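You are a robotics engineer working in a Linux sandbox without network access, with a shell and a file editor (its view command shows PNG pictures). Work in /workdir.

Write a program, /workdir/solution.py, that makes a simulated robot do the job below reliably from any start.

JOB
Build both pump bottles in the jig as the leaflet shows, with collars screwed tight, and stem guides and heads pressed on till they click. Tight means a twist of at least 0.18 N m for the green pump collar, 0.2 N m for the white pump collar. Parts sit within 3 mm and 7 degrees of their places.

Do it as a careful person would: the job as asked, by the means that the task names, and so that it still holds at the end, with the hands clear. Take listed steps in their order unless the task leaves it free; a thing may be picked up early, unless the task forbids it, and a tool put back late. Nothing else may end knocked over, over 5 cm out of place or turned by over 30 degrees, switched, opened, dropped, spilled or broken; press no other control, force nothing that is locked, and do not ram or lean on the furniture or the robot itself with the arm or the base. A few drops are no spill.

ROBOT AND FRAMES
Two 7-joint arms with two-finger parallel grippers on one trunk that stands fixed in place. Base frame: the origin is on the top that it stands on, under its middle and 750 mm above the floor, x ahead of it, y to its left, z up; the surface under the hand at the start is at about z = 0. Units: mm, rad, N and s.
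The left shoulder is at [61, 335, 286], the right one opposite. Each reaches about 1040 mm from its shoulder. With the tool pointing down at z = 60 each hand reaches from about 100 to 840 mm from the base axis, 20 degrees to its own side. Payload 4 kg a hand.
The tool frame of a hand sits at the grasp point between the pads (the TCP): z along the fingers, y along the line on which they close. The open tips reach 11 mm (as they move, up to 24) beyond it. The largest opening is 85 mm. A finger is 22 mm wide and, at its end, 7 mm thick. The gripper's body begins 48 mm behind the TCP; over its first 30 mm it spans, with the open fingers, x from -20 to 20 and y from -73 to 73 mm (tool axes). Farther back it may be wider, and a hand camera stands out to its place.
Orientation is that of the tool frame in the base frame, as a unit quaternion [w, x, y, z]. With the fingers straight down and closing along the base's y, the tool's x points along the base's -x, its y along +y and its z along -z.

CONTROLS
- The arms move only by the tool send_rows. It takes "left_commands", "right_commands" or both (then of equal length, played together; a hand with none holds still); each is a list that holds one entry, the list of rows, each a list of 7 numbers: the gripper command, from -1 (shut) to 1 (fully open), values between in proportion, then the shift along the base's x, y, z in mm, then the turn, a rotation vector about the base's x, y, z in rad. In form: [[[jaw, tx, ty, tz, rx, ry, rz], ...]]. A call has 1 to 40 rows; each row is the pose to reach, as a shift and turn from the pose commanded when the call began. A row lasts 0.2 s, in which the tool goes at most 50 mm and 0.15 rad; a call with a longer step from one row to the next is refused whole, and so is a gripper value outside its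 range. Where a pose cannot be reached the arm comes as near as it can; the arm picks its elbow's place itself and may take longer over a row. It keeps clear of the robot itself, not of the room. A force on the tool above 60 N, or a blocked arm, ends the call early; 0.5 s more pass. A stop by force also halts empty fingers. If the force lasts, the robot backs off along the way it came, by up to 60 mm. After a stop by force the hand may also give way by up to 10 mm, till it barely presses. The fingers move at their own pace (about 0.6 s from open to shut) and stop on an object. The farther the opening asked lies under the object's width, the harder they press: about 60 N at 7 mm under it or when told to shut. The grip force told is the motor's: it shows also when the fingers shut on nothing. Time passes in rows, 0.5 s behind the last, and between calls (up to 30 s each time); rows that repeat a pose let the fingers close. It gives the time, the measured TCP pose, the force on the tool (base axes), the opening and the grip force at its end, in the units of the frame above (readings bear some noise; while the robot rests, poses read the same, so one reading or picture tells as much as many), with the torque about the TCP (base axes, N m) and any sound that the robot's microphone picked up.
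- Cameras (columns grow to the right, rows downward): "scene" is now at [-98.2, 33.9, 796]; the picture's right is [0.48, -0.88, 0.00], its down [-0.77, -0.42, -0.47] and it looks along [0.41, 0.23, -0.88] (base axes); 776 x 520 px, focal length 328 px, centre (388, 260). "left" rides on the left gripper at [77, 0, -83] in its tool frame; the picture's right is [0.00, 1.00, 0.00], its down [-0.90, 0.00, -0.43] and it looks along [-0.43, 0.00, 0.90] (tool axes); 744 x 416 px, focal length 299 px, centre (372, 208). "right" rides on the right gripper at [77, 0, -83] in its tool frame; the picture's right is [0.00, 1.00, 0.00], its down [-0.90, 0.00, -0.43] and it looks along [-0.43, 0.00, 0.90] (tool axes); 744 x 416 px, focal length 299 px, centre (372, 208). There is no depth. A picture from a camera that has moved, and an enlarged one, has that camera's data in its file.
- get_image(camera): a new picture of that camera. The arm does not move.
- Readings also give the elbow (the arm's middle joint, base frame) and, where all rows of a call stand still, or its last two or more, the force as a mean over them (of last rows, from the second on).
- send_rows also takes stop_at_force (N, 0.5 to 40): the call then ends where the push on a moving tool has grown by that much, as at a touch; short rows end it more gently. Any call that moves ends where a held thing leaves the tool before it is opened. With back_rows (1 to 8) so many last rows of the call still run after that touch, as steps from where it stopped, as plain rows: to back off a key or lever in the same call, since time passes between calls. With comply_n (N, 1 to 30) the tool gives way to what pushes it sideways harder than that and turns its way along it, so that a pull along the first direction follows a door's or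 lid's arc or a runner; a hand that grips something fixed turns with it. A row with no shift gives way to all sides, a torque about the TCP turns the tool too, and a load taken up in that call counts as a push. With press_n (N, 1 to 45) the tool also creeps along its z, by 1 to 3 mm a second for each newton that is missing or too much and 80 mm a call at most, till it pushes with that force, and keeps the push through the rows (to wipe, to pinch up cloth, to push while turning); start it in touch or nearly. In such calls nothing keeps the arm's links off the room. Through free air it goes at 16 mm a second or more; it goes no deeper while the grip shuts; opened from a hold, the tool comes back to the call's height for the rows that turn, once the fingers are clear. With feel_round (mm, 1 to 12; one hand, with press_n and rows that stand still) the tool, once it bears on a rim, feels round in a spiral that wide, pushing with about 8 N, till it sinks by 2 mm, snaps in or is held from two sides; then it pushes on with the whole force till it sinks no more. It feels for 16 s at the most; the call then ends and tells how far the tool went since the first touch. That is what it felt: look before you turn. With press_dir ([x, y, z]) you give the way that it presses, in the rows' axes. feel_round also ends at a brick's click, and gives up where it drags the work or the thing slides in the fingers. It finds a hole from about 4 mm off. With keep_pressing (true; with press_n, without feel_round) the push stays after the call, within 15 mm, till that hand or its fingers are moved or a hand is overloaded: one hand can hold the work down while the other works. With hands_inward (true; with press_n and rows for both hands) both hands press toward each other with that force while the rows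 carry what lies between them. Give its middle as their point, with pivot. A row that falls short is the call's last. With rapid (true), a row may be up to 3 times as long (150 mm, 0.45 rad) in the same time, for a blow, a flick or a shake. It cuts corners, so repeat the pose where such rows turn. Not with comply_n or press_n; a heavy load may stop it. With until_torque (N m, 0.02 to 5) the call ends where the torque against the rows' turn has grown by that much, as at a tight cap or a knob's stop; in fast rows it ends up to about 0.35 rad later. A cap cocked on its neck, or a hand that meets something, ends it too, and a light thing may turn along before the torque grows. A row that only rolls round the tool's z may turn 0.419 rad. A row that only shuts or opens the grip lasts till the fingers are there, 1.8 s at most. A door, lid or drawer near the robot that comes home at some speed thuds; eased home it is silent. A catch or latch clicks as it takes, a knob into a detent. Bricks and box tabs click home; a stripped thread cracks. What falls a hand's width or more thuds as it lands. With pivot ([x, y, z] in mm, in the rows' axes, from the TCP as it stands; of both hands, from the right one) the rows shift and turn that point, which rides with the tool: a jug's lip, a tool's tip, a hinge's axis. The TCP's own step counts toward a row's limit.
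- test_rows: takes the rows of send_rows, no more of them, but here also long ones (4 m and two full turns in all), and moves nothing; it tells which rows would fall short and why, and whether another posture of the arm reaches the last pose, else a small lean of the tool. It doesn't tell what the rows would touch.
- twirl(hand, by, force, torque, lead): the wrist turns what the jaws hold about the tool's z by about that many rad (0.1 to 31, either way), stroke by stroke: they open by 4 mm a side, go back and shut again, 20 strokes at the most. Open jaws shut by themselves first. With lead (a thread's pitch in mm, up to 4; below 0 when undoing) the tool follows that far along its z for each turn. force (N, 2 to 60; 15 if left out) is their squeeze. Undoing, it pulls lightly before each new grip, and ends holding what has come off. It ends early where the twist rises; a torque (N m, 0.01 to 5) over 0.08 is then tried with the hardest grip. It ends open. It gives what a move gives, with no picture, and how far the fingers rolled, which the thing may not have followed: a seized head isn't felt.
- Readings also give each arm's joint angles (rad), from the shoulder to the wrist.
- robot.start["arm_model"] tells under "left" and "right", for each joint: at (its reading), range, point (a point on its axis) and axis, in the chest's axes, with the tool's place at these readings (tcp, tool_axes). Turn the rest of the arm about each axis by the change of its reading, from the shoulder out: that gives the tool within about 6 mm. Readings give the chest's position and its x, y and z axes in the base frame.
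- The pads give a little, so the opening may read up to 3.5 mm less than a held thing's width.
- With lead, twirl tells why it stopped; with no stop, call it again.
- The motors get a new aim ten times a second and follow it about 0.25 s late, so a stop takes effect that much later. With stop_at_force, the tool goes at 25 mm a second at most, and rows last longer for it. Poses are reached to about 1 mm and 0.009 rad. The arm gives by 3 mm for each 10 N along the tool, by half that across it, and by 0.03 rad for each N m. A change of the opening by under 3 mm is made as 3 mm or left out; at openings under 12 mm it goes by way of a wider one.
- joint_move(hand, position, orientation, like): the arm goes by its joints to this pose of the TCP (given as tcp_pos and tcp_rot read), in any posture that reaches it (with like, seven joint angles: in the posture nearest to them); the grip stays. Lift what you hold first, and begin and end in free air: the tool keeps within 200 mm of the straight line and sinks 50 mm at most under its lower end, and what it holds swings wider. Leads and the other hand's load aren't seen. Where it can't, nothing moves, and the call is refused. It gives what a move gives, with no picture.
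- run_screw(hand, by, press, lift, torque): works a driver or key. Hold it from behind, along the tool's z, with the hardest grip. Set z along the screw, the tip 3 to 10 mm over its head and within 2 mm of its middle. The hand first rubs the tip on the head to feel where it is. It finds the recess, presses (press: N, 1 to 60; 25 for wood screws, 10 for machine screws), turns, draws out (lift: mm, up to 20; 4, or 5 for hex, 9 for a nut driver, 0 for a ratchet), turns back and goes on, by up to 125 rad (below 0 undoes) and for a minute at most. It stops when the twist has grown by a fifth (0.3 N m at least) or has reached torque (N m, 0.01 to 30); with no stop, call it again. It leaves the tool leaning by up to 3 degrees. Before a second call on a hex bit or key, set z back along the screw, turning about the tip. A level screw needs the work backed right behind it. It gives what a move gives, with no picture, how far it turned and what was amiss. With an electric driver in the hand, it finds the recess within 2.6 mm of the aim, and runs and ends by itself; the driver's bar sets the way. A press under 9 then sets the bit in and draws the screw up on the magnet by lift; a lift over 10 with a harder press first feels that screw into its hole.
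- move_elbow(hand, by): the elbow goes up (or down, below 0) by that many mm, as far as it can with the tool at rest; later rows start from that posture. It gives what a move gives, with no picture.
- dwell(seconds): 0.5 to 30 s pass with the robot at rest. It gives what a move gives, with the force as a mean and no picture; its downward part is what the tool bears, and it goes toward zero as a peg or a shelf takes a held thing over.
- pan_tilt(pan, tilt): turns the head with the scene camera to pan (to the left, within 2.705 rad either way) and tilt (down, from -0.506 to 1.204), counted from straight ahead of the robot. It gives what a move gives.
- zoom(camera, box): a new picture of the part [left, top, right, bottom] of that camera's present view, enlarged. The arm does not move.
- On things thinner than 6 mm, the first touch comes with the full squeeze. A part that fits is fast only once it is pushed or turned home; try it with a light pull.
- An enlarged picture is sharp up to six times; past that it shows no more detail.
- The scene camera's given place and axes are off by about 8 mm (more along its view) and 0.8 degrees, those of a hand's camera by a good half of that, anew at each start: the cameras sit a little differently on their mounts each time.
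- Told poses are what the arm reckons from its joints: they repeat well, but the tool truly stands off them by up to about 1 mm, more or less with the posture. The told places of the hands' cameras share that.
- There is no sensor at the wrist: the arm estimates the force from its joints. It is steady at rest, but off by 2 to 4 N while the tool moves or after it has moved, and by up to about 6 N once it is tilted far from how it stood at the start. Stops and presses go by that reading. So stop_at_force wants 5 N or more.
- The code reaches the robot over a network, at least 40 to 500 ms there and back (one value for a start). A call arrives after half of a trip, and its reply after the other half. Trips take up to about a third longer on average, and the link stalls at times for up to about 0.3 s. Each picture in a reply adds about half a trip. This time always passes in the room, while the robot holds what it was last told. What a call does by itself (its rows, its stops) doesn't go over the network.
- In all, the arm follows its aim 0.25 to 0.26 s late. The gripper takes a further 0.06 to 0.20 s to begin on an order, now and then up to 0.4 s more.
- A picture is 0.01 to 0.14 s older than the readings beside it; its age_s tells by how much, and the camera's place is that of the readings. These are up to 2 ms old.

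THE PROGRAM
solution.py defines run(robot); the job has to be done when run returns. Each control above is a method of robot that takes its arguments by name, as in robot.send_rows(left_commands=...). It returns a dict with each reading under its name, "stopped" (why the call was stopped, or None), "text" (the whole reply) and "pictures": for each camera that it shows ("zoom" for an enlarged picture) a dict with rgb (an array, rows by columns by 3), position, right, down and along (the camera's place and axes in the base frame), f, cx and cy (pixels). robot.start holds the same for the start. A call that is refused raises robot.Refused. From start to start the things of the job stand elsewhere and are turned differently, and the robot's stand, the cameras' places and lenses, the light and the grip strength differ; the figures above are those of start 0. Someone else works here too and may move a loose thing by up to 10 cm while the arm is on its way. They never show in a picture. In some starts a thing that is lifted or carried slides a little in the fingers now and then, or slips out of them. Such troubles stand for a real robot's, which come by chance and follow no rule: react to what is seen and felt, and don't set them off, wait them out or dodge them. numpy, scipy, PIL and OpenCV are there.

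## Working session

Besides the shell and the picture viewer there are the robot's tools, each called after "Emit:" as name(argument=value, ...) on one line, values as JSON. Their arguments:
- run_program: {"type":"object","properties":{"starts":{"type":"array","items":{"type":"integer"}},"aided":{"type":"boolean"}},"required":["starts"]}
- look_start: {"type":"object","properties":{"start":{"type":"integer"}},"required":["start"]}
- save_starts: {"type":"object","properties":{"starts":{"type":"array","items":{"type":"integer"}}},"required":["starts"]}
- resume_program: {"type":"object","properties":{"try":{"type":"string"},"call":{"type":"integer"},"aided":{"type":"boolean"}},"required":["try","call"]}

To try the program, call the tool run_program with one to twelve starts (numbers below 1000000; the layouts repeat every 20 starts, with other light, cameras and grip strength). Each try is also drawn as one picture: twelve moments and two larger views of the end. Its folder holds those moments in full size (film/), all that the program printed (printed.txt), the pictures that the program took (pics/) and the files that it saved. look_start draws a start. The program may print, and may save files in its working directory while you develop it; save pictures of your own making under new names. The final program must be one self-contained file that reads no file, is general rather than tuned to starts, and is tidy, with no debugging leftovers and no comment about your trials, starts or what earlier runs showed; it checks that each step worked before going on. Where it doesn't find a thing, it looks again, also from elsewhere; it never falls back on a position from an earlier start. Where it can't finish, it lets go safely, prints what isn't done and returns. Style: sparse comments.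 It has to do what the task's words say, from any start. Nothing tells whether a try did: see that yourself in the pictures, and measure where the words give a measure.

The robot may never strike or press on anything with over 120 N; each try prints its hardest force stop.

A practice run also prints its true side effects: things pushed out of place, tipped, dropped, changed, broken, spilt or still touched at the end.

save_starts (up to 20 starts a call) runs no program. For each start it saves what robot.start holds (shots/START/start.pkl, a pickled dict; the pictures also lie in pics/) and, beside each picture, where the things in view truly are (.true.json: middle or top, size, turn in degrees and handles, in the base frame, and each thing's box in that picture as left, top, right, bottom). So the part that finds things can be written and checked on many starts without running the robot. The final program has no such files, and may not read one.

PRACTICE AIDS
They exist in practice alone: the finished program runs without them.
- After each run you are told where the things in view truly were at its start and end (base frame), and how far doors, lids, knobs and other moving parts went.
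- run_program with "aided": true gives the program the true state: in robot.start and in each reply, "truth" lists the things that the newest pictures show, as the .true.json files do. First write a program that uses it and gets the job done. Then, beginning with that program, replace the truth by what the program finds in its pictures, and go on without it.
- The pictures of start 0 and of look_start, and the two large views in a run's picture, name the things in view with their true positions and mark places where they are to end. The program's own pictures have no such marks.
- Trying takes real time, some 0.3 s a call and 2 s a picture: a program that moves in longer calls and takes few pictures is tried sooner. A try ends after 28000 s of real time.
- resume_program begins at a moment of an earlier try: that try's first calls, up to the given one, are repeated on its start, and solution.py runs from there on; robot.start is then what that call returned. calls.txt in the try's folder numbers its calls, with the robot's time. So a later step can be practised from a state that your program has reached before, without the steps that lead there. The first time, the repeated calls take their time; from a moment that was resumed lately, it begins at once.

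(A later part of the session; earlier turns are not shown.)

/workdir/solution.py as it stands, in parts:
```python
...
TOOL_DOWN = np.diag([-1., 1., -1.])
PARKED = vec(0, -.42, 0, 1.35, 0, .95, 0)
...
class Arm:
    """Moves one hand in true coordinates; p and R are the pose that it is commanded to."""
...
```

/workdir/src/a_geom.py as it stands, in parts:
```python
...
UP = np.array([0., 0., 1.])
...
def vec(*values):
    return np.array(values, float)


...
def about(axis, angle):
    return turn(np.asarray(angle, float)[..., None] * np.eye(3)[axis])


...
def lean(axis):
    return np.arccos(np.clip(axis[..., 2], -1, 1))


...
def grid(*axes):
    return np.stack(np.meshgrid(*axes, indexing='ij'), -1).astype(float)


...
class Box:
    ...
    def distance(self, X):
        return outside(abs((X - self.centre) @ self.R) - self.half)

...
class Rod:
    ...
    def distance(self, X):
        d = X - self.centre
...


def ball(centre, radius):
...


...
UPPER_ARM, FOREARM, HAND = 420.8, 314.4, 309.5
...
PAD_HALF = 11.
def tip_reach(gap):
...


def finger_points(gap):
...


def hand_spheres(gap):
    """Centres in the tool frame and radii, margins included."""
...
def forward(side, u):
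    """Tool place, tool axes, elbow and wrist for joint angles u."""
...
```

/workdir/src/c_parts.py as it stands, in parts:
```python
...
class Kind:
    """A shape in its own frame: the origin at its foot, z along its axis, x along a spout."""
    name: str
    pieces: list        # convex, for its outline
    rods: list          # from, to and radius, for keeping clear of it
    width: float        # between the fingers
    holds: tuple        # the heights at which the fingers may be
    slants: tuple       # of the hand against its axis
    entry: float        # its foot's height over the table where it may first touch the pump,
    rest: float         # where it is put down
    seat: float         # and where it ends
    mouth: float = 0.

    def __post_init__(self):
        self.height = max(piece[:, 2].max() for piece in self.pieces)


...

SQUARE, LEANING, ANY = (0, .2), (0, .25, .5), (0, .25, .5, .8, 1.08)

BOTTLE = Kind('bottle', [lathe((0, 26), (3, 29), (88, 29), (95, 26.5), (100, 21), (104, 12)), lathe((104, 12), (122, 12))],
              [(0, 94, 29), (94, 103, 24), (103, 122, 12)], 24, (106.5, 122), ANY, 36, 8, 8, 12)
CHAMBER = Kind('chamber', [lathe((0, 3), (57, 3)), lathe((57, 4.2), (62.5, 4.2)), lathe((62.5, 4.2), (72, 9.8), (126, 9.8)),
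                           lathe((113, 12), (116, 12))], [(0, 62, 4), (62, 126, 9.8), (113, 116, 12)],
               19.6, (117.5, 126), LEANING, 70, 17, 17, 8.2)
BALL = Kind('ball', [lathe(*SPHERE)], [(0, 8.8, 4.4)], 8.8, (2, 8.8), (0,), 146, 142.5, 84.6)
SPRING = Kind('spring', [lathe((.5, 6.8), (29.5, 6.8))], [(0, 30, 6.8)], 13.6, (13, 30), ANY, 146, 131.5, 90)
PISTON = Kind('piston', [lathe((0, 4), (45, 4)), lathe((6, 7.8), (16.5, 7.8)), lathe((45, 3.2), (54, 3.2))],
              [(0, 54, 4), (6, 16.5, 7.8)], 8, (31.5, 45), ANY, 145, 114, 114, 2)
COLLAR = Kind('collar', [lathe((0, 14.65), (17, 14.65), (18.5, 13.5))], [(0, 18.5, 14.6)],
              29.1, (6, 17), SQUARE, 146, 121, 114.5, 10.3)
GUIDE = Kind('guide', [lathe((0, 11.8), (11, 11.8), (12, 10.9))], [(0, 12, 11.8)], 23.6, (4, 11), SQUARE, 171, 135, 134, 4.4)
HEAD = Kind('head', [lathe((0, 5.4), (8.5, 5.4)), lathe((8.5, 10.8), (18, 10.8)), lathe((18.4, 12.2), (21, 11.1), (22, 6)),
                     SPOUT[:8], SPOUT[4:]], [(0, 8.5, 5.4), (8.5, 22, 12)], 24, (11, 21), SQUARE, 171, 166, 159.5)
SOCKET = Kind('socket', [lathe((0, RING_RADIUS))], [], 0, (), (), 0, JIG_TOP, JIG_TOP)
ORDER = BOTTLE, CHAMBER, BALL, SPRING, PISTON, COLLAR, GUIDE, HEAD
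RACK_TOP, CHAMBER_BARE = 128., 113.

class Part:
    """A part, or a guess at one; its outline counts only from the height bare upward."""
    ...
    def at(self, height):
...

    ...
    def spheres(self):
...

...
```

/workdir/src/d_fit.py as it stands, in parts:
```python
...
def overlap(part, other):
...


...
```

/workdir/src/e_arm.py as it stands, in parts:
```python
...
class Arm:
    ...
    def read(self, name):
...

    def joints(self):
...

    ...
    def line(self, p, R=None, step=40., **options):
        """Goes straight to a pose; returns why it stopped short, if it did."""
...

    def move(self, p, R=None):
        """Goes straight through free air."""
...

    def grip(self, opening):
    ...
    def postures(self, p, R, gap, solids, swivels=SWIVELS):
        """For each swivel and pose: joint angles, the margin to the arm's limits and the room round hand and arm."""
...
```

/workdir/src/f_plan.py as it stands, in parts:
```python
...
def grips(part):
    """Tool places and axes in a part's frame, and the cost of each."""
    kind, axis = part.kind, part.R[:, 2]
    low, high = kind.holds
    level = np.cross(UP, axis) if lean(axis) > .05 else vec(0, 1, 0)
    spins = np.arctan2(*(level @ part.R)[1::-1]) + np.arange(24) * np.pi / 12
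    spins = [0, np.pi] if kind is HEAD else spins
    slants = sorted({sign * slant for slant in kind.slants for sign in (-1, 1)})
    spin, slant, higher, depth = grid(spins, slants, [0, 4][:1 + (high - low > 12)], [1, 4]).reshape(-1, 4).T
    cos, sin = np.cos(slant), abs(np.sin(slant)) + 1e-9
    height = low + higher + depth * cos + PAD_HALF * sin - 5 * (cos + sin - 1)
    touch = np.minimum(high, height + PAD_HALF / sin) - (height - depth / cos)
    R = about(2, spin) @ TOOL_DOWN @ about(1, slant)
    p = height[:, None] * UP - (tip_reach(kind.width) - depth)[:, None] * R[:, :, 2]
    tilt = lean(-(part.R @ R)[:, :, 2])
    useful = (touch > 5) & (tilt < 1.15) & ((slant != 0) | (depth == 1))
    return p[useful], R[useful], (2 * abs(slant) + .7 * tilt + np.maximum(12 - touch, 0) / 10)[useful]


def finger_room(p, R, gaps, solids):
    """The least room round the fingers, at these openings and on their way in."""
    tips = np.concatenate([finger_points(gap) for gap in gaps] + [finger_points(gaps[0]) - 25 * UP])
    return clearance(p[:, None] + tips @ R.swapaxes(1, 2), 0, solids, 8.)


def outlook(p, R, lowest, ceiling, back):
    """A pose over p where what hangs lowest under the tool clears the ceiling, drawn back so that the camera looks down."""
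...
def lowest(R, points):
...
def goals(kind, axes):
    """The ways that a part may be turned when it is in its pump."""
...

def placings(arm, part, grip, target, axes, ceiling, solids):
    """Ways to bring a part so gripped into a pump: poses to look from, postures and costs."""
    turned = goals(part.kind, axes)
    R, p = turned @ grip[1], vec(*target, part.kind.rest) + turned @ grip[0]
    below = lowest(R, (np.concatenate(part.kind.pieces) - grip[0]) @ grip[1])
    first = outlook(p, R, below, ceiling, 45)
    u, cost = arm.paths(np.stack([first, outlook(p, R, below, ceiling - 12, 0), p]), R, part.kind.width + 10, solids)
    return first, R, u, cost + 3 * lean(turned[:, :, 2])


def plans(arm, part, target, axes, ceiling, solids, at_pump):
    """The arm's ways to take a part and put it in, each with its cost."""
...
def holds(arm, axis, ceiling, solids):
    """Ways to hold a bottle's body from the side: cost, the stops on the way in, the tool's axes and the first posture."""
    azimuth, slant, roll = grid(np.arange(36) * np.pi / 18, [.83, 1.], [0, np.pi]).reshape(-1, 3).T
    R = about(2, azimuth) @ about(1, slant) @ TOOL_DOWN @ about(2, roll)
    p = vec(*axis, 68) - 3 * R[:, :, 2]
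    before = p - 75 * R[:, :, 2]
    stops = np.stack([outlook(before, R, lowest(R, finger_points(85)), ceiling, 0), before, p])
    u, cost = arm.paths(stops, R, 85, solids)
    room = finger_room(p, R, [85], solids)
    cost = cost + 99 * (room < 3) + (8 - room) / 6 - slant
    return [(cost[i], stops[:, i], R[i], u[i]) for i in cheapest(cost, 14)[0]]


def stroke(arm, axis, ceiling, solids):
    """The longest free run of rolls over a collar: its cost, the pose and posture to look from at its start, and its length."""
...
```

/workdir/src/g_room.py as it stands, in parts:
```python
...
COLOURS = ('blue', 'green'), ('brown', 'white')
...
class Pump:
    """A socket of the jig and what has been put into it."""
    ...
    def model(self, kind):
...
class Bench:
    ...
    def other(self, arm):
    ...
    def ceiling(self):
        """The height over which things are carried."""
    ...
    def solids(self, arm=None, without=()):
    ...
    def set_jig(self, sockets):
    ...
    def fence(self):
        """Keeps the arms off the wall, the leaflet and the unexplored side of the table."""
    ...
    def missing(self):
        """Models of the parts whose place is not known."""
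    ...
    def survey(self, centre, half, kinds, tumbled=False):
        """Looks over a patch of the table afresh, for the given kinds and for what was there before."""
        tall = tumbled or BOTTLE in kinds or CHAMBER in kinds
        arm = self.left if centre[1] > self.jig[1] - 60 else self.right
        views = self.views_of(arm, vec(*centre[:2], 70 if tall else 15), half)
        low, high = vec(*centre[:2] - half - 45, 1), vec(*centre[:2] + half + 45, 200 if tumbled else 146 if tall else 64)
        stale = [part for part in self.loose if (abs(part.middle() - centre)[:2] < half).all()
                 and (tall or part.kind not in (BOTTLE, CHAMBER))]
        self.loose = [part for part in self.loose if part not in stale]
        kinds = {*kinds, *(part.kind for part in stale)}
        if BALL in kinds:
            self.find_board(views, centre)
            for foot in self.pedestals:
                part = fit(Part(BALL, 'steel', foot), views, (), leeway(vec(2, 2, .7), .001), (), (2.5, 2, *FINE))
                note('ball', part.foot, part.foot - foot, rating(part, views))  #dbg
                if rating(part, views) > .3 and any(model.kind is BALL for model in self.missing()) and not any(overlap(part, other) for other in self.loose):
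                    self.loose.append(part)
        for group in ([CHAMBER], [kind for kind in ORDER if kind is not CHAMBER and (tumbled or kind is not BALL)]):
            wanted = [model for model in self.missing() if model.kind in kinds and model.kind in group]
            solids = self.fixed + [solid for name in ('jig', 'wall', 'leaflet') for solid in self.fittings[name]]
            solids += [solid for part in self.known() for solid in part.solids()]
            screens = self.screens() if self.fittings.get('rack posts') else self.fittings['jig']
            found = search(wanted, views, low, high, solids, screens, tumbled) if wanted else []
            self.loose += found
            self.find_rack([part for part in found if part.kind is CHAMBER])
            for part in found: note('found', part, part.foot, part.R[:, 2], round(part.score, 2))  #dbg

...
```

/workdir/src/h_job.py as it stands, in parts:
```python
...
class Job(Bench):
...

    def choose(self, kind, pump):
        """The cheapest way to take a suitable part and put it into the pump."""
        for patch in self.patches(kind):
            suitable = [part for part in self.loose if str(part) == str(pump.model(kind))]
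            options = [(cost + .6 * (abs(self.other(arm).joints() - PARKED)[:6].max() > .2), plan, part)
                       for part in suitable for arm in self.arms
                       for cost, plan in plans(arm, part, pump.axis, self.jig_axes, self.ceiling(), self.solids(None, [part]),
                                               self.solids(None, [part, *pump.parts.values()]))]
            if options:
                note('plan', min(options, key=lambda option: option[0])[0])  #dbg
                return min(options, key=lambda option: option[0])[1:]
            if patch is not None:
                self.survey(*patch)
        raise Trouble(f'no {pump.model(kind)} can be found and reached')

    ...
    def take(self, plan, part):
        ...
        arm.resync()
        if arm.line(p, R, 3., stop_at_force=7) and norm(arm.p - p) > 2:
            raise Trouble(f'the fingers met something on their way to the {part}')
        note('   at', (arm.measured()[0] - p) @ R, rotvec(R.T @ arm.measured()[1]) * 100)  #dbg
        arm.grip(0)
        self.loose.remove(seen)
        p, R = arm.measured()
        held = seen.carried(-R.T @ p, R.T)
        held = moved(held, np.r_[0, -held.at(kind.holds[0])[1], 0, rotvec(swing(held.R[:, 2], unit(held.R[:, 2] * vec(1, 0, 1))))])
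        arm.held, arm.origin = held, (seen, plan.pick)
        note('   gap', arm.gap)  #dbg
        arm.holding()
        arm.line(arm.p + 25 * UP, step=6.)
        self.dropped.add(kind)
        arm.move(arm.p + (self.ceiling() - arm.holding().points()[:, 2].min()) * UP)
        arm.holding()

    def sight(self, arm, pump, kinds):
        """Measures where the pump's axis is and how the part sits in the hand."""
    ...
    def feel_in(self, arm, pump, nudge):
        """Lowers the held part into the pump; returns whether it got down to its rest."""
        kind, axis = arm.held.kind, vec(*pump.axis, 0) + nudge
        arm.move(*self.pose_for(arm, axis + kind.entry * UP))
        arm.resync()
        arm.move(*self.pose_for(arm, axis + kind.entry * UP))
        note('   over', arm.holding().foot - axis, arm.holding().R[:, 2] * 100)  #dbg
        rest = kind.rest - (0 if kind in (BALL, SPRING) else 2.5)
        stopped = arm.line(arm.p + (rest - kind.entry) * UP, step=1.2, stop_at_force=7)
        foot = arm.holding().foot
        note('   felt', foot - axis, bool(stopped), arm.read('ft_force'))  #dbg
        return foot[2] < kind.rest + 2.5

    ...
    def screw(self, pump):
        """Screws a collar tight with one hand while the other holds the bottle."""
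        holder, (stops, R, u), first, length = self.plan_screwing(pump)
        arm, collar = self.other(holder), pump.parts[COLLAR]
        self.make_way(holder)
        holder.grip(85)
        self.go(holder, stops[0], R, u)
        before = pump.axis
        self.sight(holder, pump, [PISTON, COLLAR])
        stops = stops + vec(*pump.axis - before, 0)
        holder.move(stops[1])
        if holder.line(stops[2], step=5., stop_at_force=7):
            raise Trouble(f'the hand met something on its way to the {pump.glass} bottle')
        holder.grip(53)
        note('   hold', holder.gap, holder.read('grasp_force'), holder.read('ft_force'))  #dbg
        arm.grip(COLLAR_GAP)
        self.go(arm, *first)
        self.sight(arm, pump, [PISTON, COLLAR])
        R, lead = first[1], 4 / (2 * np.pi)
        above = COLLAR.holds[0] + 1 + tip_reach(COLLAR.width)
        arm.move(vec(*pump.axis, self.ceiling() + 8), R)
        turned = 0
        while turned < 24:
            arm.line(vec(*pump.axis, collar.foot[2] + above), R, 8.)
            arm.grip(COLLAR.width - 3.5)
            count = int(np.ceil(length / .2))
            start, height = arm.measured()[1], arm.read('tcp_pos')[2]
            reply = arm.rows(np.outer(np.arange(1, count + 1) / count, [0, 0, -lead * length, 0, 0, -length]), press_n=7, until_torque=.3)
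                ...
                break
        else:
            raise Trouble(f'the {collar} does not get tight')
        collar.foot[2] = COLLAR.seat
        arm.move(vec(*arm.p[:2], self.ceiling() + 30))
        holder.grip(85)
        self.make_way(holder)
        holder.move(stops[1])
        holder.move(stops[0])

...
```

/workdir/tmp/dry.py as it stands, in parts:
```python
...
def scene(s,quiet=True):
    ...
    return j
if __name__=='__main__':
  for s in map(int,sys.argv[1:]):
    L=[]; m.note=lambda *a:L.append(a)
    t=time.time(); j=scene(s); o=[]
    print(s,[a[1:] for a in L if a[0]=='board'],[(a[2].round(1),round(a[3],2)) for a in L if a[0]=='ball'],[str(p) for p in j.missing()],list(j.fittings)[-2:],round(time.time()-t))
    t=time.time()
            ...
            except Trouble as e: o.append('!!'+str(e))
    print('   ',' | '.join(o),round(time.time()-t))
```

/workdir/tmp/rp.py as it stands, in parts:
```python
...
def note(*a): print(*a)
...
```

```bash
cd /workdir && python3 - <<'E'
s=open('src/g_room.py').read()
a=s.index("            for foot in self.pedestals:"); b=s.index("        for group in ([CHAMBER]")
s=s[:a]+'''            balls = [Part(BALL, 'steel', foot) for foot in self.pedestals]
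            balls = [part for part in balls if not any(overlap(part, other) for other in self.loose)]
            self.loose += balls[:sum(model.kind is BALL for model in self.missing())]
'''+s[b:]
open('src/g_room.py','w').write(s)
E
cat > tmp/cache.py <<'E'
from tmp.dry import *
m.note=lambda *a:None
for s in map(int,sys.argv[1:]):
    j=scene(s)
    pickle.dump(dict(loose=[(p.kind.name,p.colour,p.foot,p.R,p.bare) for p in j.loose],fit={k:[(type(x).__name__,x.__dict__) for x in v] for k,v in j.fittings.items()},sockets=j.sockets,borders=j.borders),open(f'tmp/scene{s}.pkl','wb'))
E
python3 -m tmp.cache 100 121 143 105 106 & python3 -m tmp.cache 128 150 111 132 117; wait
python3 - <<'E'
s=open('/workdir/tmp/dry.py').read()
s=s.replace("if __name__",'''def cached(s):
    c=pickle.load(open(f'tmp/scene{s}.pkl','rb')); j=Job(Dry(s%20)); j.set_jig(c['sockets']); j.borders=c['borders']
    def mk(t,d):
        o=object.__new__(getattr(m,t)); o.__dict__.update(d); return o
    j.fittings={k:[mk(*x) for x in v] for k,v in c['fit'].items()}; j.fence()
    j.loose=[Part(KINDS[k],*a) for k,*a in c['loose']]
    j.pumps=[Pump(g,t,k) for (g,t),k in zip(COLOURS,j.sockets)]; j.last_seen={}; j.dropped=set(); j.patches=lambda k:[None]
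    return j
if __name__''').replace("j=scene(s); o=[]","j=cached(s); o=[]")
a=s.index("    print(s,[a[1:]"); b=s.index("    t=time.time()\n    for kind")
s=s[:a]+s[b:].replace("print('   ',","print(s,")
open('/workdir/tmp/dry.py','w').write(s)
E
cat > tmp/t.py <<'E'
from tmp.dry import *
j=cached(117); print(j.borders)
j.loose=[p for p in j.loose if p.kind in (GUIDE,HEAD)]
for pump in j.pumps:
    for k in ORDER[:6]: pump.parts[k]=Part(k,'x',vec(*pump.axis,k.seat))
pump=j.pumps[0]; solids=j.solids(None,list(pump.parts.values())); arm=j.left
for az in np.radians([60,75,90,100,110,130]):
  for slant in (.83,1.):
    R=about(2,az)@about(1,slant)@TOOL_DOWN@about(2,np.pi); p=vec(*pump.axis,68)-3*R[:,2]; b=p-75*R[:,2]; f=outlook(b,R,lowest(R,finger_points(85)),186,0)
    u,mg,room=arm.postures(np.array([f,b,p]),np.array([R]*3),85,solids,(-.9,-.45,0))
    print(round(np.degrees(az)),slant,R[2,0].round(1),'margin',mg.ravel().round(),'room',room.ravel().round(),finger_room(p[None],R[None],[85],solids))
E
python3 -m tmp.t; grep -h borders runs/023*/out.txt | cut -c1-200
```

```text
[(array([  0., 338.,   0.]), array([0., 1., 0.])), (array([264.,   0.,   0.]), array([ 1.,  0., -0.]))]
60 0.83 -0.7 margin [ 5. 20. 33. 29. 47. 65. 47. 68. 84.] room [-12. -12.  -8. -12. -12.  -8. -12. -12.  -8.] [8.]
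60 1.0 -0.8 margin [-7.  8. 21. 16. 34. 52. 35. 54. 76.] room [ -1. -46.  -1. -46. -46.  -1. -46. -46.  -1.] [8.]
75 0.83 -0.7 margin [ 8. 23. 34. 34. 53. 70. 56. 78. 74.] room [-40. -40.  13. -40. -40.  13. -40. -40.  13.] [8.]
75 1.0 -0.8 margin [-3. 12. 23. 23. 41. 57. 44. 65. 86.] room [ -1. -79. -18. -79. -79. -18. -79. -79. -18.] [8.]
90 0.83 -0.7 margin [11. 27. 36. 40. 60. 48. 65. 87. 48.] room [-50. -50.   5. -50. -50.   5. -50. -50.  -8.] [8.]
90 1.0 -0.8 margin [ 2. 17. 25. 30. 49. 63. 55. 77. 74.] room [-90. -90. -27. -90. -90. -27. -90. -90. -52.] [8.]
100 0.83 -0.7 margin [14. 30. 17. 44. 57. 17. 71. 57. 17.] room [-46. -46.   9. -46. -46.   9. -46. -46. -28.] [8.]
100 1.0 -0.8 margin [ 6. 21. 27. 35. 55. 42. 61. 84. 42.] room [-85. -85. -23. -85. -85. -23. -85. -85. -77.] [8.]
110 0.83 -0.7 margin [ 18.  22. -16.  45.  22. -16.  45.  22. -16.] room [-33. -33.  -1. -33. -33.  -1. -33. -33.  -1.] [8.]
110 1.0 -0.8 margin [10. 27.  8. 40. 47.  8. 58. 47.  8.] room [ -70.  -70.  -11.  -70.  -70.  -29.  -70.  -84. -104.] [8.]
130 0.83 -0.7 margin [-21. -52. -86. -21. -52. -86. -21. -52. -86.] room [-1. -1. -1. -1. -1. -1. -1. -1. -1.] [8.]
130 1.0 -0.8 margin [-15. -29. -64. -15. -29. -64. -15. -29. -64.] room [-1. -1. -1. -1. -1. -1. -1. -1. -1.] [8.]
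[37 96s] borders [(array([  0., 356.,   0.]), array([0., 1., 0.])), (array([232.,   0.,   0.]), array([ 1.  ,  0.07, -0.  ]))]
[36 100s] borders [(array([  0., 354.,   0.]), array([-0.02,  1.  ,  0.  ])), (array([276.,   0.,   0.]), array([ 0.98, -0.17,  0.  ]))]
[36 92s] borders [(array([  0., 344.,   0.]), array([0., 1., 0.])), (array([310.,   0.,   0.]), array([ 0.96, -0.28,  0.  ]))]
[36 97s] borders [(array([  0., 346.,   0.]), array([-0.02,  1.  ,  0.  ])), (array([244.,   0.,   0.]), array([ 1.  ,  0.07, -0.  ]))]
[38 108s] borders [(array([  0., 338.,   0.]), array([0., 1., 0.])), (array([264.,   0.,   0.]), array([ 1.,  0., -0.]))]
[36 91s] borders [(array([  0., 354.,   0.]), array([ 0.02,  1.  , -0.  ])), (array([334.,   0.,   0.]), array([ 0.97, -0.24,  0.  ]))]
[38 99s] borders [(array([  0., 328.,   0.]), array([-0.03,  1.  ,  0.  ])), (array([302.,   0.,   0.]), array([ 0.99,  0.1 , -0.  ]))]
[38 111s] borders [(array([  0., 348.,   0.]), array([0., 1., 0.])), (array([230.,   0.,   0.]), array([ 0.97,  0.24, -0.  ]))]
[37 101s] borders [(array([  0., 342.,   0.]), array([-0.02,  1.  ,  0.  ])), (array([346.,   0.,   0.]), array([ 0.98, -0.21,  0.  ]))]
[37 97s] borders [(array([  0., 342.,   0.]), array([0., 1., 0.])), (array([284.,   0.,   0.]), array([ 0.97,  0.24, -0.  ]))]
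```

```bash
cd /workdir && python3 - <<'E'
s=open('src/f_plan.py').read()
s=s.replace("""[.83, 1.], [0, np.pi])""","""[.75, .85, 1.], [0, np.pi])""")
s=s.replace("""    p = vec(*axis, 68) - 3 * R[:, :, 2]
    before = p - 75 * R[:, :, 2]
    stops = np.stack([outlook(before, R, lowest(R, finger_points(85)), ceiling, 0), before, p])
""","""    p = vec(*axis, 65) - 5 * R[:, :, 2]
    stops = np.stack([outlook(p, R, lowest(R, finger_points(85)), ceiling, 0), p])
""")
open('src/f_plan.py','w').write(s)
s=open('src/h_job.py').read()
s=s.replace("""        before = pump.axis
        self.sight(holder, pump, [PISTON, COLLAR])
        stops = stops + vec(*pump.axis - before, 0)
        holder.move(stops[1])
        if holder.line(stops[2], step=5., stop_at_force=7):""","""        if holder.line(stops[1], step=5., stop_at_force=7):""")
s=s.replace("        holder.move(stops[1])\n        holder.move(stops[0])","        holder.move(stops[0])")
open('src/h_job.py','w').write(s)
E
cat > tmp/t.py <<'E'
from tmp.dry import *
for s,kind,idx in ((121,SPRING,0),(143,SPRING,0),(128,SPRING,0),(150,SPRING,0),(132,SPRING,0),(106,PISTON,0),(150,PISTON,0),(111,COLLAR,1),(150,HEAD,1),(132,HEAD,0)):
    j=cached(s); pump=j.pumps[idx]
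    j.loose=[p for p in j.loose if ORDER.index(p.kind)>=ORDER.index(kind)]
    part=max([p for p in j.loose if str(p)==str(pump.model(kind))],key=lambda p:lean(p.R[:,2]))
    solids=j.solids(None,[part]); gp,gR,c=grips(part); p,R=part.foot+gp@part.R.T,part.R@gR
    room=finger_room(p,R,[kind.width+7,kind.width],solids); f=np.argsort(-room)[:3]
    print(s,part,part.foot,part.R[:,2],len(p),room[f])
    for i in f[:2]:
        tips=p[i]+np.r_[finger_points(kind.width+7),finger_points(kind.width)]@R[i].T
        X,r=hand_spheres(kind.width+13); X=p[i]+X@R[i].T
        w=min(solids,key=lambda s:s.distance(tips).min()); w2=min(solids,key=lambda s:(s.distance(X)-r).min())
        print('    z',R[i][:,2],'x',R[i][:,0],w.centre.round(),'| hand',(w2.distance(X)-r).min().round(),(w2.distance(X)-r).argmin(),w2.centre.round(),[a.postures(p[[i]],R[[i]],30,solids)[1].max().round() for a in j.arms])
E
python3 -m tmp.t | sed 's/np.float64//g'
```

```text
121 spring [319.87 -30.77   8.13] [0.02 1.   0.  ] 168 [-0.16 -0.16 -0.51]
    z [-0.02 -0.88 -0.48] x [ 0.01  0.48 -0.88] [ 450.    0. -100.] | hand -33.0 4 [ 450.    0. -100.] [(50.0), (6.0)]
    z [-0.02 -0.88 -0.48] x [-0.01 -0.48  0.88] [ 450.    0. -100.] | hand -17.0 9 [279.  27.  23.] [(36.0), (6.0)]
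143 spring [235.92 203.01   6.99] [-0. -1.  0.] 168 [-0.08 -0.08 -0.66]
    z [ 0.    0.47 -0.88] x [-0.   -0.88 -0.47] [302. 110.   0.] | hand 16.0 14 [282. 135.  10.] [(77.0), (44.0)]
    z [ 0.    0.47 -0.88] x [0.   0.88 0.47] [302. 110.   0.] | hand 16.0 9 [282. 135.  10.] [(49.0), (44.0)]
128 spring [320.27 152.94   7.63] [ 0.1  -0.99  0.  ] 168 [-1.01 -1.01 -2.12]
    z [-0.07  0.69 -0.72] x [ 0.07 -0.71 -0.7 ] [351.  62.   0.] | hand -6.0 4 [332.  25.  35.] [(74.0), (62.0)]
    z [-0.07  0.69 -0.72] x [-0.07  0.71  0.7 ] [351.  62.   0.] | hand -28.0 2 [332.  25.  35.] [(40.0), (18.0)]
150 spring [404.67 204.33   7.89] [ 0. -1.  0.] 168 [2.06 2.06 0.43]
    z [-0.    0.47 -0.88] x [ 0.   -0.88 -0.47] [353. 109.   0.] | hand -17.0 9 [370. 167.  34.] [(79.0), (56.0)]
    z [-0.    0.47 -0.88] x [-0.    0.88  0.47] [353. 109.   0.] | hand -17.0 14 [370. 167.  34.] [(63.0), (56.0)]
132 spring [269.92 152.04   8.79] [-0.1  -0.99 -0.  ] 168 [ 0.14  0.14 -1.04]
    z [ 0.07  0.69 -0.72] x [-0.07 -0.71 -0.7 ] [253.  59.   0.] | hand -10.0 4 [246. -22.  11.] [(87.0), (44.0)]
    z [ 0.07  0.69 -0.72] x [0.07 0.71 0.7 ] [253.  59.   0.] | hand 6.0 14 [233.  84.  10.] [(41.0), (53.0)]
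106 piston [282.5  123.96   1.94] [-0.1   0.72  0.68] 520 [-1.67 -1.67 -1.93]
    z [-0.04  0.26 -0.97] x [ 0.14 -0.96 -0.26] [278. 250.  16.] | hand 25.0 14 [278. 250.  16.] [(65.0), (52.0)]
    z [-0.04  0.26 -0.97] x [-0.14  0.96  0.26] [278. 250.  16.] | hand 25.0 9 [278. 250.  16.] [(48.0), (52.0)]
150 piston [297.56 191.89  10.31] [-0.95 -0.28 -0.14] 72 [-3.85 -3.85 -4.57]
    z [ 0.62 -0.05 -0.78] x [0.74 0.35 0.57] [ 450.    0. -100.] | hand -15.0 14 [278. 300.  16.] [(-113.0), (73.0)]
    z [ 0.62 -0.05 -0.78] x [-0.74 -0.35 -0.57] [ 450.    0. -100.] | hand -15.0 9 [278. 300.  16.] [(-113.0), (73.0)]
111 white collar [293.63 126.83   5.57] [0.03 0.31 0.95] 120 [7.01 7.01 7.  ]
    z [-0.01 -0.11 -0.99] x [ 0.09  0.99 -0.11] [352.  60.   0.] | hand 16.0 14 [278. 250.  16.] [(38.0), (83.0)]
    z [-0.01 -0.11 -0.99] x [-0.09 -0.99  0.11] [352.  60.   0.] | hand 16.0 9 [278. 250.  16.] [(38.0), (48.0)]
150 white head [336.82  88.04   6.29] [ 0. -0.  1.] 10 [-0.92 -0.92 -0.92]
    z [ 0.19 -0.07 -0.98] x [ 0.92 -0.34  0.2 ] [333.  74.  10.] | hand 28.0 14 [333. 134.  10.] [(35.0), (70.0)]
    z [ 0.19 -0.07 -0.98] x [-0.92  0.34 -0.2 ] [333.  74.  10.] | hand 28.0 9 [333. 134.  10.] [(35.0), (70.0)]
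132 green head [209.39  35.38   6.85] [ 0. -0.  1.] 10 [0.64 0.64 0.64]
    z [ 0.06 -0.19 -0.98] x [ 0.32 -0.93  0.2 ] [193.  24.  10.] | hand 32.0 9 [193.  24.  10.] [(26.0), (62.0)]
    z [ 0.06 -0.19 -0.98] x [-0.32  0.93 -0.2 ] [193.  24.  10.] | hand 32.0 14 [193.  24.  10.] [(26.0), (73.0)]
```

```bash
cd /workdir && python3 - <<'E'
s=open('src/c_parts.py').read()
s=s.replace("    holds: tuple        # the heights at which the fingers may be\n","    levels: tuple       # how low the fingers may come on it, the best first\n    top: float          # how high it has that width\n")
s=s.replace("(0, .25, .5, .8, 1.08)","(0, .25, .5, .8, 1.08, 1.32, 1.57)")
s=s.replace("24, (106.5, 122), ANY","24, (106.5, 110), 122, ANY").replace("19.6, (117.5, 126), LEANING","19.6, (117.5,), 126, LEANING")
s=s.replace("8.8, (2, 8.8), (0,), 146, 142.5, 84.6","8.8, (2,), 8.8, (0,), 146, 84.6, 84.6").replace("13.6, (13, 30), ANY, 146, 131.5, 90","13.6, (15, 18, 12, 8.5), 30, ANY, 146, 90, 90")
s=s.replace("8, (31.5, 45), ANY","8, (31.5, 35, 26, 20), 45, ANY").replace("29.1, (6, 17), SQUARE","29.1, (6, 9.5), 17, SQUARE").replace("23.6, (4, 11), SQUARE","23.6, (4, 6), 11.5, SQUARE").replace("24, (11, 21), SQUARE","24, (11, 14.5), 21, SQUARE")
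s=s.replace("[], 0, (), (), 0,","[], 0, (), 0, (), 0,").replace("RACK_TOP, CHAMBER_BARE = 128., 113.","RACK_TOP, CHAMBER_BARE, MOUTH = 128., 113., 143.")
open('src/c_parts.py','w').write(s)
s=open('src/f_plan.py').read()
a=s.index("    low, high = kind.holds"); b=s.index("def finger_room")
s=s[:a]+'''    across = np.cross(UP, axis) if lean(axis) > .05 else vec(0, 1, 0)
    spins = [0, np.pi] if kind is HEAD else np.arctan2(*(across @ part.R)[1::-1]) + np.arange(24) * np.pi / 12
    slants = sorted({sign * slant for slant in kind.slants for sign in (-1, 1)})
    spin, slant, rank, depth = grid(spins, slants, range(len(kind.levels)), [1.5, 3, 5]).reshape(-1, 4).T
    cos, sin = np.cos(slant) + 1e-9, abs(np.sin(slant)) + 1e-9
    height = np.take(kind.levels, rank.astype(int)) + depth * cos + PAD_HALF * sin - 5 * (cos + sin - 1)
    above = np.minimum(kind.top - height, PAD_HALF / sin)
    touch = above + np.minimum(depth / cos, PAD_HALF / sin)
    R = about(2, spin) @ TOOL_DOWN @ about(1, slant)
    p = height[:, None] * UP - (tip_reach(kind.width) - depth)[:, None] * R[:, :, 2]
    tilt = lean(-(part.R @ R)[:, :, 2])
    cost = 1.5 * abs(slant) + .7 * tilt + .3 * rank + np.maximum(12 - touch, 0) / 10 + np.maximum(4 - depth - above * cos, 0) / 2
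    useful = (touch > 5) & (tilt < 1.15) & ((slant != 0) | (depth == 3))
    return p[useful], R[useful], cost[useful]


'''+s[b:]
s=s.replace("vec(*target, part.kind.rest) + turned","vec(*target, max(part.kind.rest, MOUTH - part.kind.levels[0] * 2) if part.kind in (BALL, SPRING) else part.kind.rest) + turned")
s=s.replace("COLLAR.holds[0]","COLLAR.levels[0]")
a=s.index("    turned = goals(part.kind, axes)"); b=s.index("    below = ")
s=s[:a]+'''    turned = goals(part.kind, axes)
    R, p = turned @ grip[1], vec(*target, rest_height(part.kind, *grip)) + turned @ grip[0]
'''+s[b:]
s=s.replace("def placings(",'''def rest_height(kind, p, R):
    """How far down a part can be brought by a tool at p with axes R in its frame."""
    if kind not in (BALL, SPRING, PISTON):
        return kind.rest
    return max(kind.rest, MOUTH + 1.5 - p[2] - lowest(R, finger_points(kind.width)))


def placings(''')
open('src/f_plan.py','w').write(s)
s=open('src/h_job.py').read()
s=s.replace("COLLAR.holds[0]","COLLAR.levels[0]").replace("held.at(kind.holds[0])","held.at(kind.levels[0])")
s=s.replace('''        rest = kind.rest - (0 if kind in (BALL, SPRING) else 2.5)
        stopped = arm.line(arm.p + (rest - kind.entry) * UP, step=1.2, stop_at_force=7)
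''','''        rest = rest_height(kind, -arm.held.R.T @ arm.held.foot, arm.held.R.T)
        stopped = arm.line(arm.p + (rest - 2.5 * (rest == kind.rest) - kind.entry) * UP, step=1.2, stop_at_force=7)
''').replace("return foot[2] < kind.rest + 2.5","return foot[2] < rest + 2.5")
s=s.replace('''            suitable = [part for part in self.loose if str(part) == str(pump.model(kind))]
            options = [(cost + .6 * (abs(self.other(arm).joints() - PARKED)[:6].max() > .2), plan, part)
                       for part in suitable for arm in self.arms
                       for cost, plan in plans(arm, part, pump.axis, self.jig_axes, self.ceiling(), self.solids(None, [part]),
                                               self.solids(None, [part, *pump.parts.values()]))]
            if options:
                note('plan', min(options, key=lambda option: option[0])[0])  #dbg
                return min(options, key=lambda option: option[0])[1:]
''','''            options = [option for part in self.loose if str(part) == str(pump.model(kind)) for option in self.options(part, pump)]
            if options:
                cost, plan, part, R = min(options, key=lambda option: option[0])
                note('plan', cost)  #dbg
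                if (R != part.R).any():
                    part.foot, part.R = part.at(kind.height), R
                return plan, part
''')
s=s.replace('''    def choose(self''','''    def options(self, part, pump):
        """The ways to take a part and put it into the pump; either end of a lying spring may go in first."""
        ways = [part]
        if part.kind is SPRING and lean(part.R[:, 2]) > 1:
            ways.append(Part(SPRING, part.colour, part.at(SPRING.height), part.R @ about(0, np.pi)))
        solids = self.solids(None, [part]), self.solids(None, [part, *pump.parts.values()])
        for arm in self.arms:
            swap = .6 * (abs(self.other(arm).joints() - PARKED)[:6].max() > .2)
            for way in ways:
                for cost, plan in plans(arm, way, pump.axis, self.jig_axes, self.ceiling(), *solids):
                    yield cost + swap, plan, part, way.R

    def choose(self''')
open('src/h_job.py','w').write(s)
E
cat > tmp/dr.sh <<'E'
python3 -m tmp.dry 100 121 143 105 106 > tmp/o1.txt 2>&1 & python3 -m tmp.dry 128 150 111 132 117 > tmp/o2.txt 2>&1; wait; cat tmp/o1.txt tmp/o2.txt | sed 's/np.float64//g; s/array//g; s/ s0.0//g; s/can be found and reached//g'
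E
sh tmp/dr.sh
```

```text
100 boR 2.1 s0.3 | boR 2.0 s0.8 +1 | chR 2.0 s0.5 | chR 2.9 s0.5 | baR 2.6 | baR 2.0 | spR 1.3 s0.3 | spR 0.2 | piR 1.3 s0.3 | piR 0.2 | coR 2.0 s0.2 | !!the blue bottle cannot be held | coR 0.3 | !!the brown bottle cannot be held | guR 2.8 s0.2 | guR 1.9 s0.2 | heR 2.1 s0.2 | heR 0.3 117
121 boL 1.2 | boL 0.4 | chL 1.0 | chL 0.9 | baL 2.1 | baR 2.6 | spR 0.2 | spR 4.5 s1.6 | piR 0.3 +1 | piR 0.2 | coR 1.1 s0.2 | HOLDl 2.5 [0.4 0.7 0.5] len1.2 | coR 0.2 | HOLDl 1.9 [-0.5 -0.6  0.5] len1.2 | guR 1.2 s0.2 | guR 1.3 s0.2 | heL 1.7 | heL 1.1 93
143 boL 1.6 s0.3 | boL 1.0 s0.3 | chL 3.2 | chL 2.0 | baR 3.3 | baR 2.1 | spR 0.9 s0.3 | spR 5.4 s1.3 +1 | piR 0.8 s0.3 | piR 0.3 | coR 0.9 s0.2 | !!the blue bottle cannot be held | coR 0.2 | HOLDl 3.1 [-0.3 -0.8  0.5] len1.2 | guR 2.3 s0.2 | guL 2.4 s0.2 | heL 1.5 | heL 1.3 96
105 boR 2.4 s0.8 | boR 1.3 s0.5 | chR 1.5 s0.3 | chL 1.4 | baL 2.0 | baL 2.2 | spL 0.3 | spL 0.1 | piL 0.3 | piL 0.1 | coL 0.8 | HOLDl 3.6 [0.3 0.8 0.5] len1.2 | coL 0.4 | HOLDr 1.8 [ 0.5 -0.6  0.5] len1.2 | guL 1.2 | guL 0.9 | heL 0.9 | heL 0.5 119
106 boR 2.0 s0.5 | boL 1.0 | chL 0.9 | chL 0.8 | baL 2.2 | baR 2.7 | spR 0.2 | spR 4.2 s1.3 | piR 0.3 | piL 3.9 s1.1 | coL 1.0 s0.2 | HOLDl 5.4 [0.3 0.7 0.7] len0.6 | coL 0.3 | HOLDl 1.9 [-0.5 -0.6  0.5] len1.2 | guL 1.0 | guL 0.9 | heL 0.7 | heL 0.5 49
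128 boR 2.0 s0.5 | boL 1.4 s0.3 | chL 1.0 | chL 0.9 | baL 2.0 | baR 2.6 | spR 0.2 | spR 6.2 s1.1 | piR 0.3 +1 | piR 3.7 s1.1 +1 | coR 0.9 s0.2 | HOLDl 6.0 [0.3 0.7 0.7] len0.6 | coL 1.2 | HOLDl 1.9 [-0.5 -0.6  0.5] len1.2 | guL 1.0 | guL 1.0 s0.2 | heL 1.2 | heL 0.7 80
150 boL 1.1 | boL 0.5 | chL 1.1 | chL 1.0 | baL 2.7 | baR 2.6 | spR 0.8 s0.3 | spR 3.8 s1.6 | piR 0.8 s0.3 | !!no piston  | coL 1.1 | !!the blue bottle cannot be held | coL 0.6 | HOLDl 1.9 [-0.5 -0.6  0.5] len1.2 | guL 1.0 | guL 1.2 s0.2 | heL 0.7 | heL 2.8 58
111 boL 1.5 s0.3 | boL 0.5 | chL 1.0 | chL 0.9 | baL 2.0 | baR 2.6 | spR 0.2 | spR 3.3 s1.3 | piR 0.3 | piR 0.2 | coR 1.8 | HOLDl 5.4 [0.1 0.7 0.7] len0.6 | !!no white collar  | guR 2.2 s0.2 +1 | guR 1.2 s0.2 | heR 0.4 | heR 0.3 91
132 boR 2.4 s0.5 | !!the left arm finds no free way | chR 2.2 s0.5 | chR 2.2 s0.5 | baR 2.6 | baR 2.0 | spR 1.2 s0.3 | spR 4.1 s1.3 | piR 1.2 s0.3 | piR 0.2 | coR 2.1 s0.2 | !!the blue bottle cannot be held | coR 0.2 | !!the brown bottle cannot be held | guR 2.9 s0.2 +1 | guR 0.6 | heR 4.5 s0.2 | heR 0.6 100
117 boL 1.4 | boL 0.4 | chL 0.9 | chL 0.8 | baL 2.2 | baR 2.6 | spR 0.2 | spR 0.3 | piR 0.2 | piR 0.2 | coR 0.4 | HOLDl 5.3 [0.3 0.7 0.7] len0.6 | coR 1.7 s0.2 | HOLDl 1.9 [-0.5 -0.6  0.5] len1.2 | guR 1.0 | guR 0.9 | heR 0.4 | heR 0.3 116
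```

```bash
cd /workdir && cat > tmp/t.py <<'E'
from tmp.dry import *
m.SWIVELS=(0.,-.45,.45,-.9,.9); m.Arm.postures.__defaults__=(m.SWIVELS,)
for s,idx in ((100,0),(100,1),(143,0),(150,0),(117,0)):
    j=cached(s); j.loose=[p for p in j.loose if p.kind in (GUIDE,HEAD)]
    for pump in j.pumps:
        for k in ORDER[:6]: pump.parts[k]=Part(k,'x',vec(*pump.axis,k.seat))
    pump=j.pumps[idx]; solids=j.solids(None,list(pump.parts.values()))
    print(s,idx,pump.axis,'turner alone',[stroke(a,pump.axis,186,solids)[::2] for a in j.arms])
    for h in j.arms:
        o=[]
        for cost,stops,R,u in holds(h,pump.axis,186,solids):
            X,radii=h.spheres(stops[-1],R,forward(h.side,u)[2],stops[-1]-HAND*R[:,2],60)
            more,first,length=stroke(j.other(h),pump.axis,186,solids+[ball(x,r) for x,r in zip(X,radii)])
            o.append(f"{np.degrees(np.arctan2(-R[1,2],-R[0,2])):.0f}/{lean(-R[:,2]):.2f}{'^' if R[2,0]>0 else ''}:{cost:.1f},{length:.1f}")
        print('   ',h.side,' '.join(o))
E
python3 -m tmp.t | sed 's/np.float64//g'
```

```text
100 0 [177.33 297.21] turner alone [(inf, 0), (inf, 0)]
    left 20/0.85^:-0.6,0.0 20/0.75^:-0.5,0.0 10/0.85^:-0.1,0.0 10/0.75:0.1,0.0 50/0.85^:0.1,0.0 10/0.85:0.2,0.0 50/0.75^:0.3,0.0 30/0.75^:0.3,0.0 10/0.75^:0.3,0.0 60/1.00^:0.9,0.0 60/0.85^:0.9,0.0 40/0.75^:1.0,0.0 30/0.85^:1.1,0.0 40/0.85^:1.2,0.0
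    right 
100 1 [177.51 203.21] turner alone [(inf, 0), ((1.2732395447351628), (2.356194490192345))]
    left -40/1.00:-1.0,0.0 -30/1.00:-1.0,0.0 -20/1.00:-1.0,0.0 -50/1.00:-1.0,0.0 -70/0.85:-0.8,0.0 -50/0.85:-0.8,0.0 -100/0.85:-0.8,0.0 -90/0.85:-0.8,0.0 -20/0.85:-0.8,0.0 -40/0.85:-0.8,0.0 -60/0.85:-0.8,0.0 -80/0.85:-0.8,0.0 -30/0.85:-0.8,0.0 -100/1.00:-0.8,0.0
    right -40/1.00:-1.0,0.0 -40/1.00^:-1.0,0.0 -30/1.00^:-1.0,0.0 -30/1.00:-1.0,0.0 -20/1.00:-1.0,0.0 -20/1.00^:-1.0,0.0 -100/1.00^:-1.0,0.0 -90/1.00^:-1.0,0.0 -20/0.85:-0.8,0.0 -20/0.85^:-0.8,0.0 -40/0.85:-0.8,0.0 -40/0.85^:-0.8,0.0 -30/0.85^:-0.8,0.0 -30/0.85:-0.8,0.0
143 0 [227.91 347.28] turner alone [(inf, 0), (inf, 0)]
    left 70/0.85:-0.8,0.0 80/0.75:-0.8,0.0 70/0.75:-0.8,0.0 90/0.75:-0.8,0.0 20/0.85^:-0.6,0.0 20/0.75^:-0.5,0.0 10/1.00^:-0.5,0.0 80/0.85:-0.4,0.0 10/1.00:-0.1,0.0 10/0.85^:-0.1,0.0 100/0.75:-0.0,0.0 10/0.75:0.0,0.0 30/0.75^:0.0,0.0 100/0.85:0.1,0.0
    right 
150 0 [278.17 346.96] turner alone [((1.3515275132909381), (2.356194490192345)), (inf, 0)]
    left 70/0.85:-0.8,0.0 80/0.75:-0.8,0.0 70/0.75:-0.8,0.0 90/0.75:-0.8,0.0 100/0.75:-0.8,0.0 20/0.85^:-0.5,0.0 110/0.85:-0.5,0.0 20/0.75^:-0.5,0.0 30/0.75^:-0.4,0.0 110/0.75:-0.4,0.0 10/1.00^:-0.3,0.0 80/0.85:-0.3,0.0 40/0.75^:-0.2,0.0 60/1.00:-0.2,0.0
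    right 
117 0 [277.77 296.99] turner alone [((1.3445219305524092), (2.356194490192345)), ((1.2732395447351628), (2.356194490192345))]
    left 70/0.85:-0.8,0.6 80/0.75:-0.8,0.0 70/0.75:-0.8,0.0 90/0.75:-0.8,0.0 10/1.00^:-0.7,0.0 20/0.85^:-0.6,0.0 20/0.75^:-0.5,0.0 10/0.85^:-0.1,0.0 10/1.00:0.2,0.0 10/0.75:0.2,0.0 80/0.85:0.2,0.6 30/0.75^:0.3,0.0 10/0.75^:0.3,0.0 10/0.85:0.4,0.0
    right 
```

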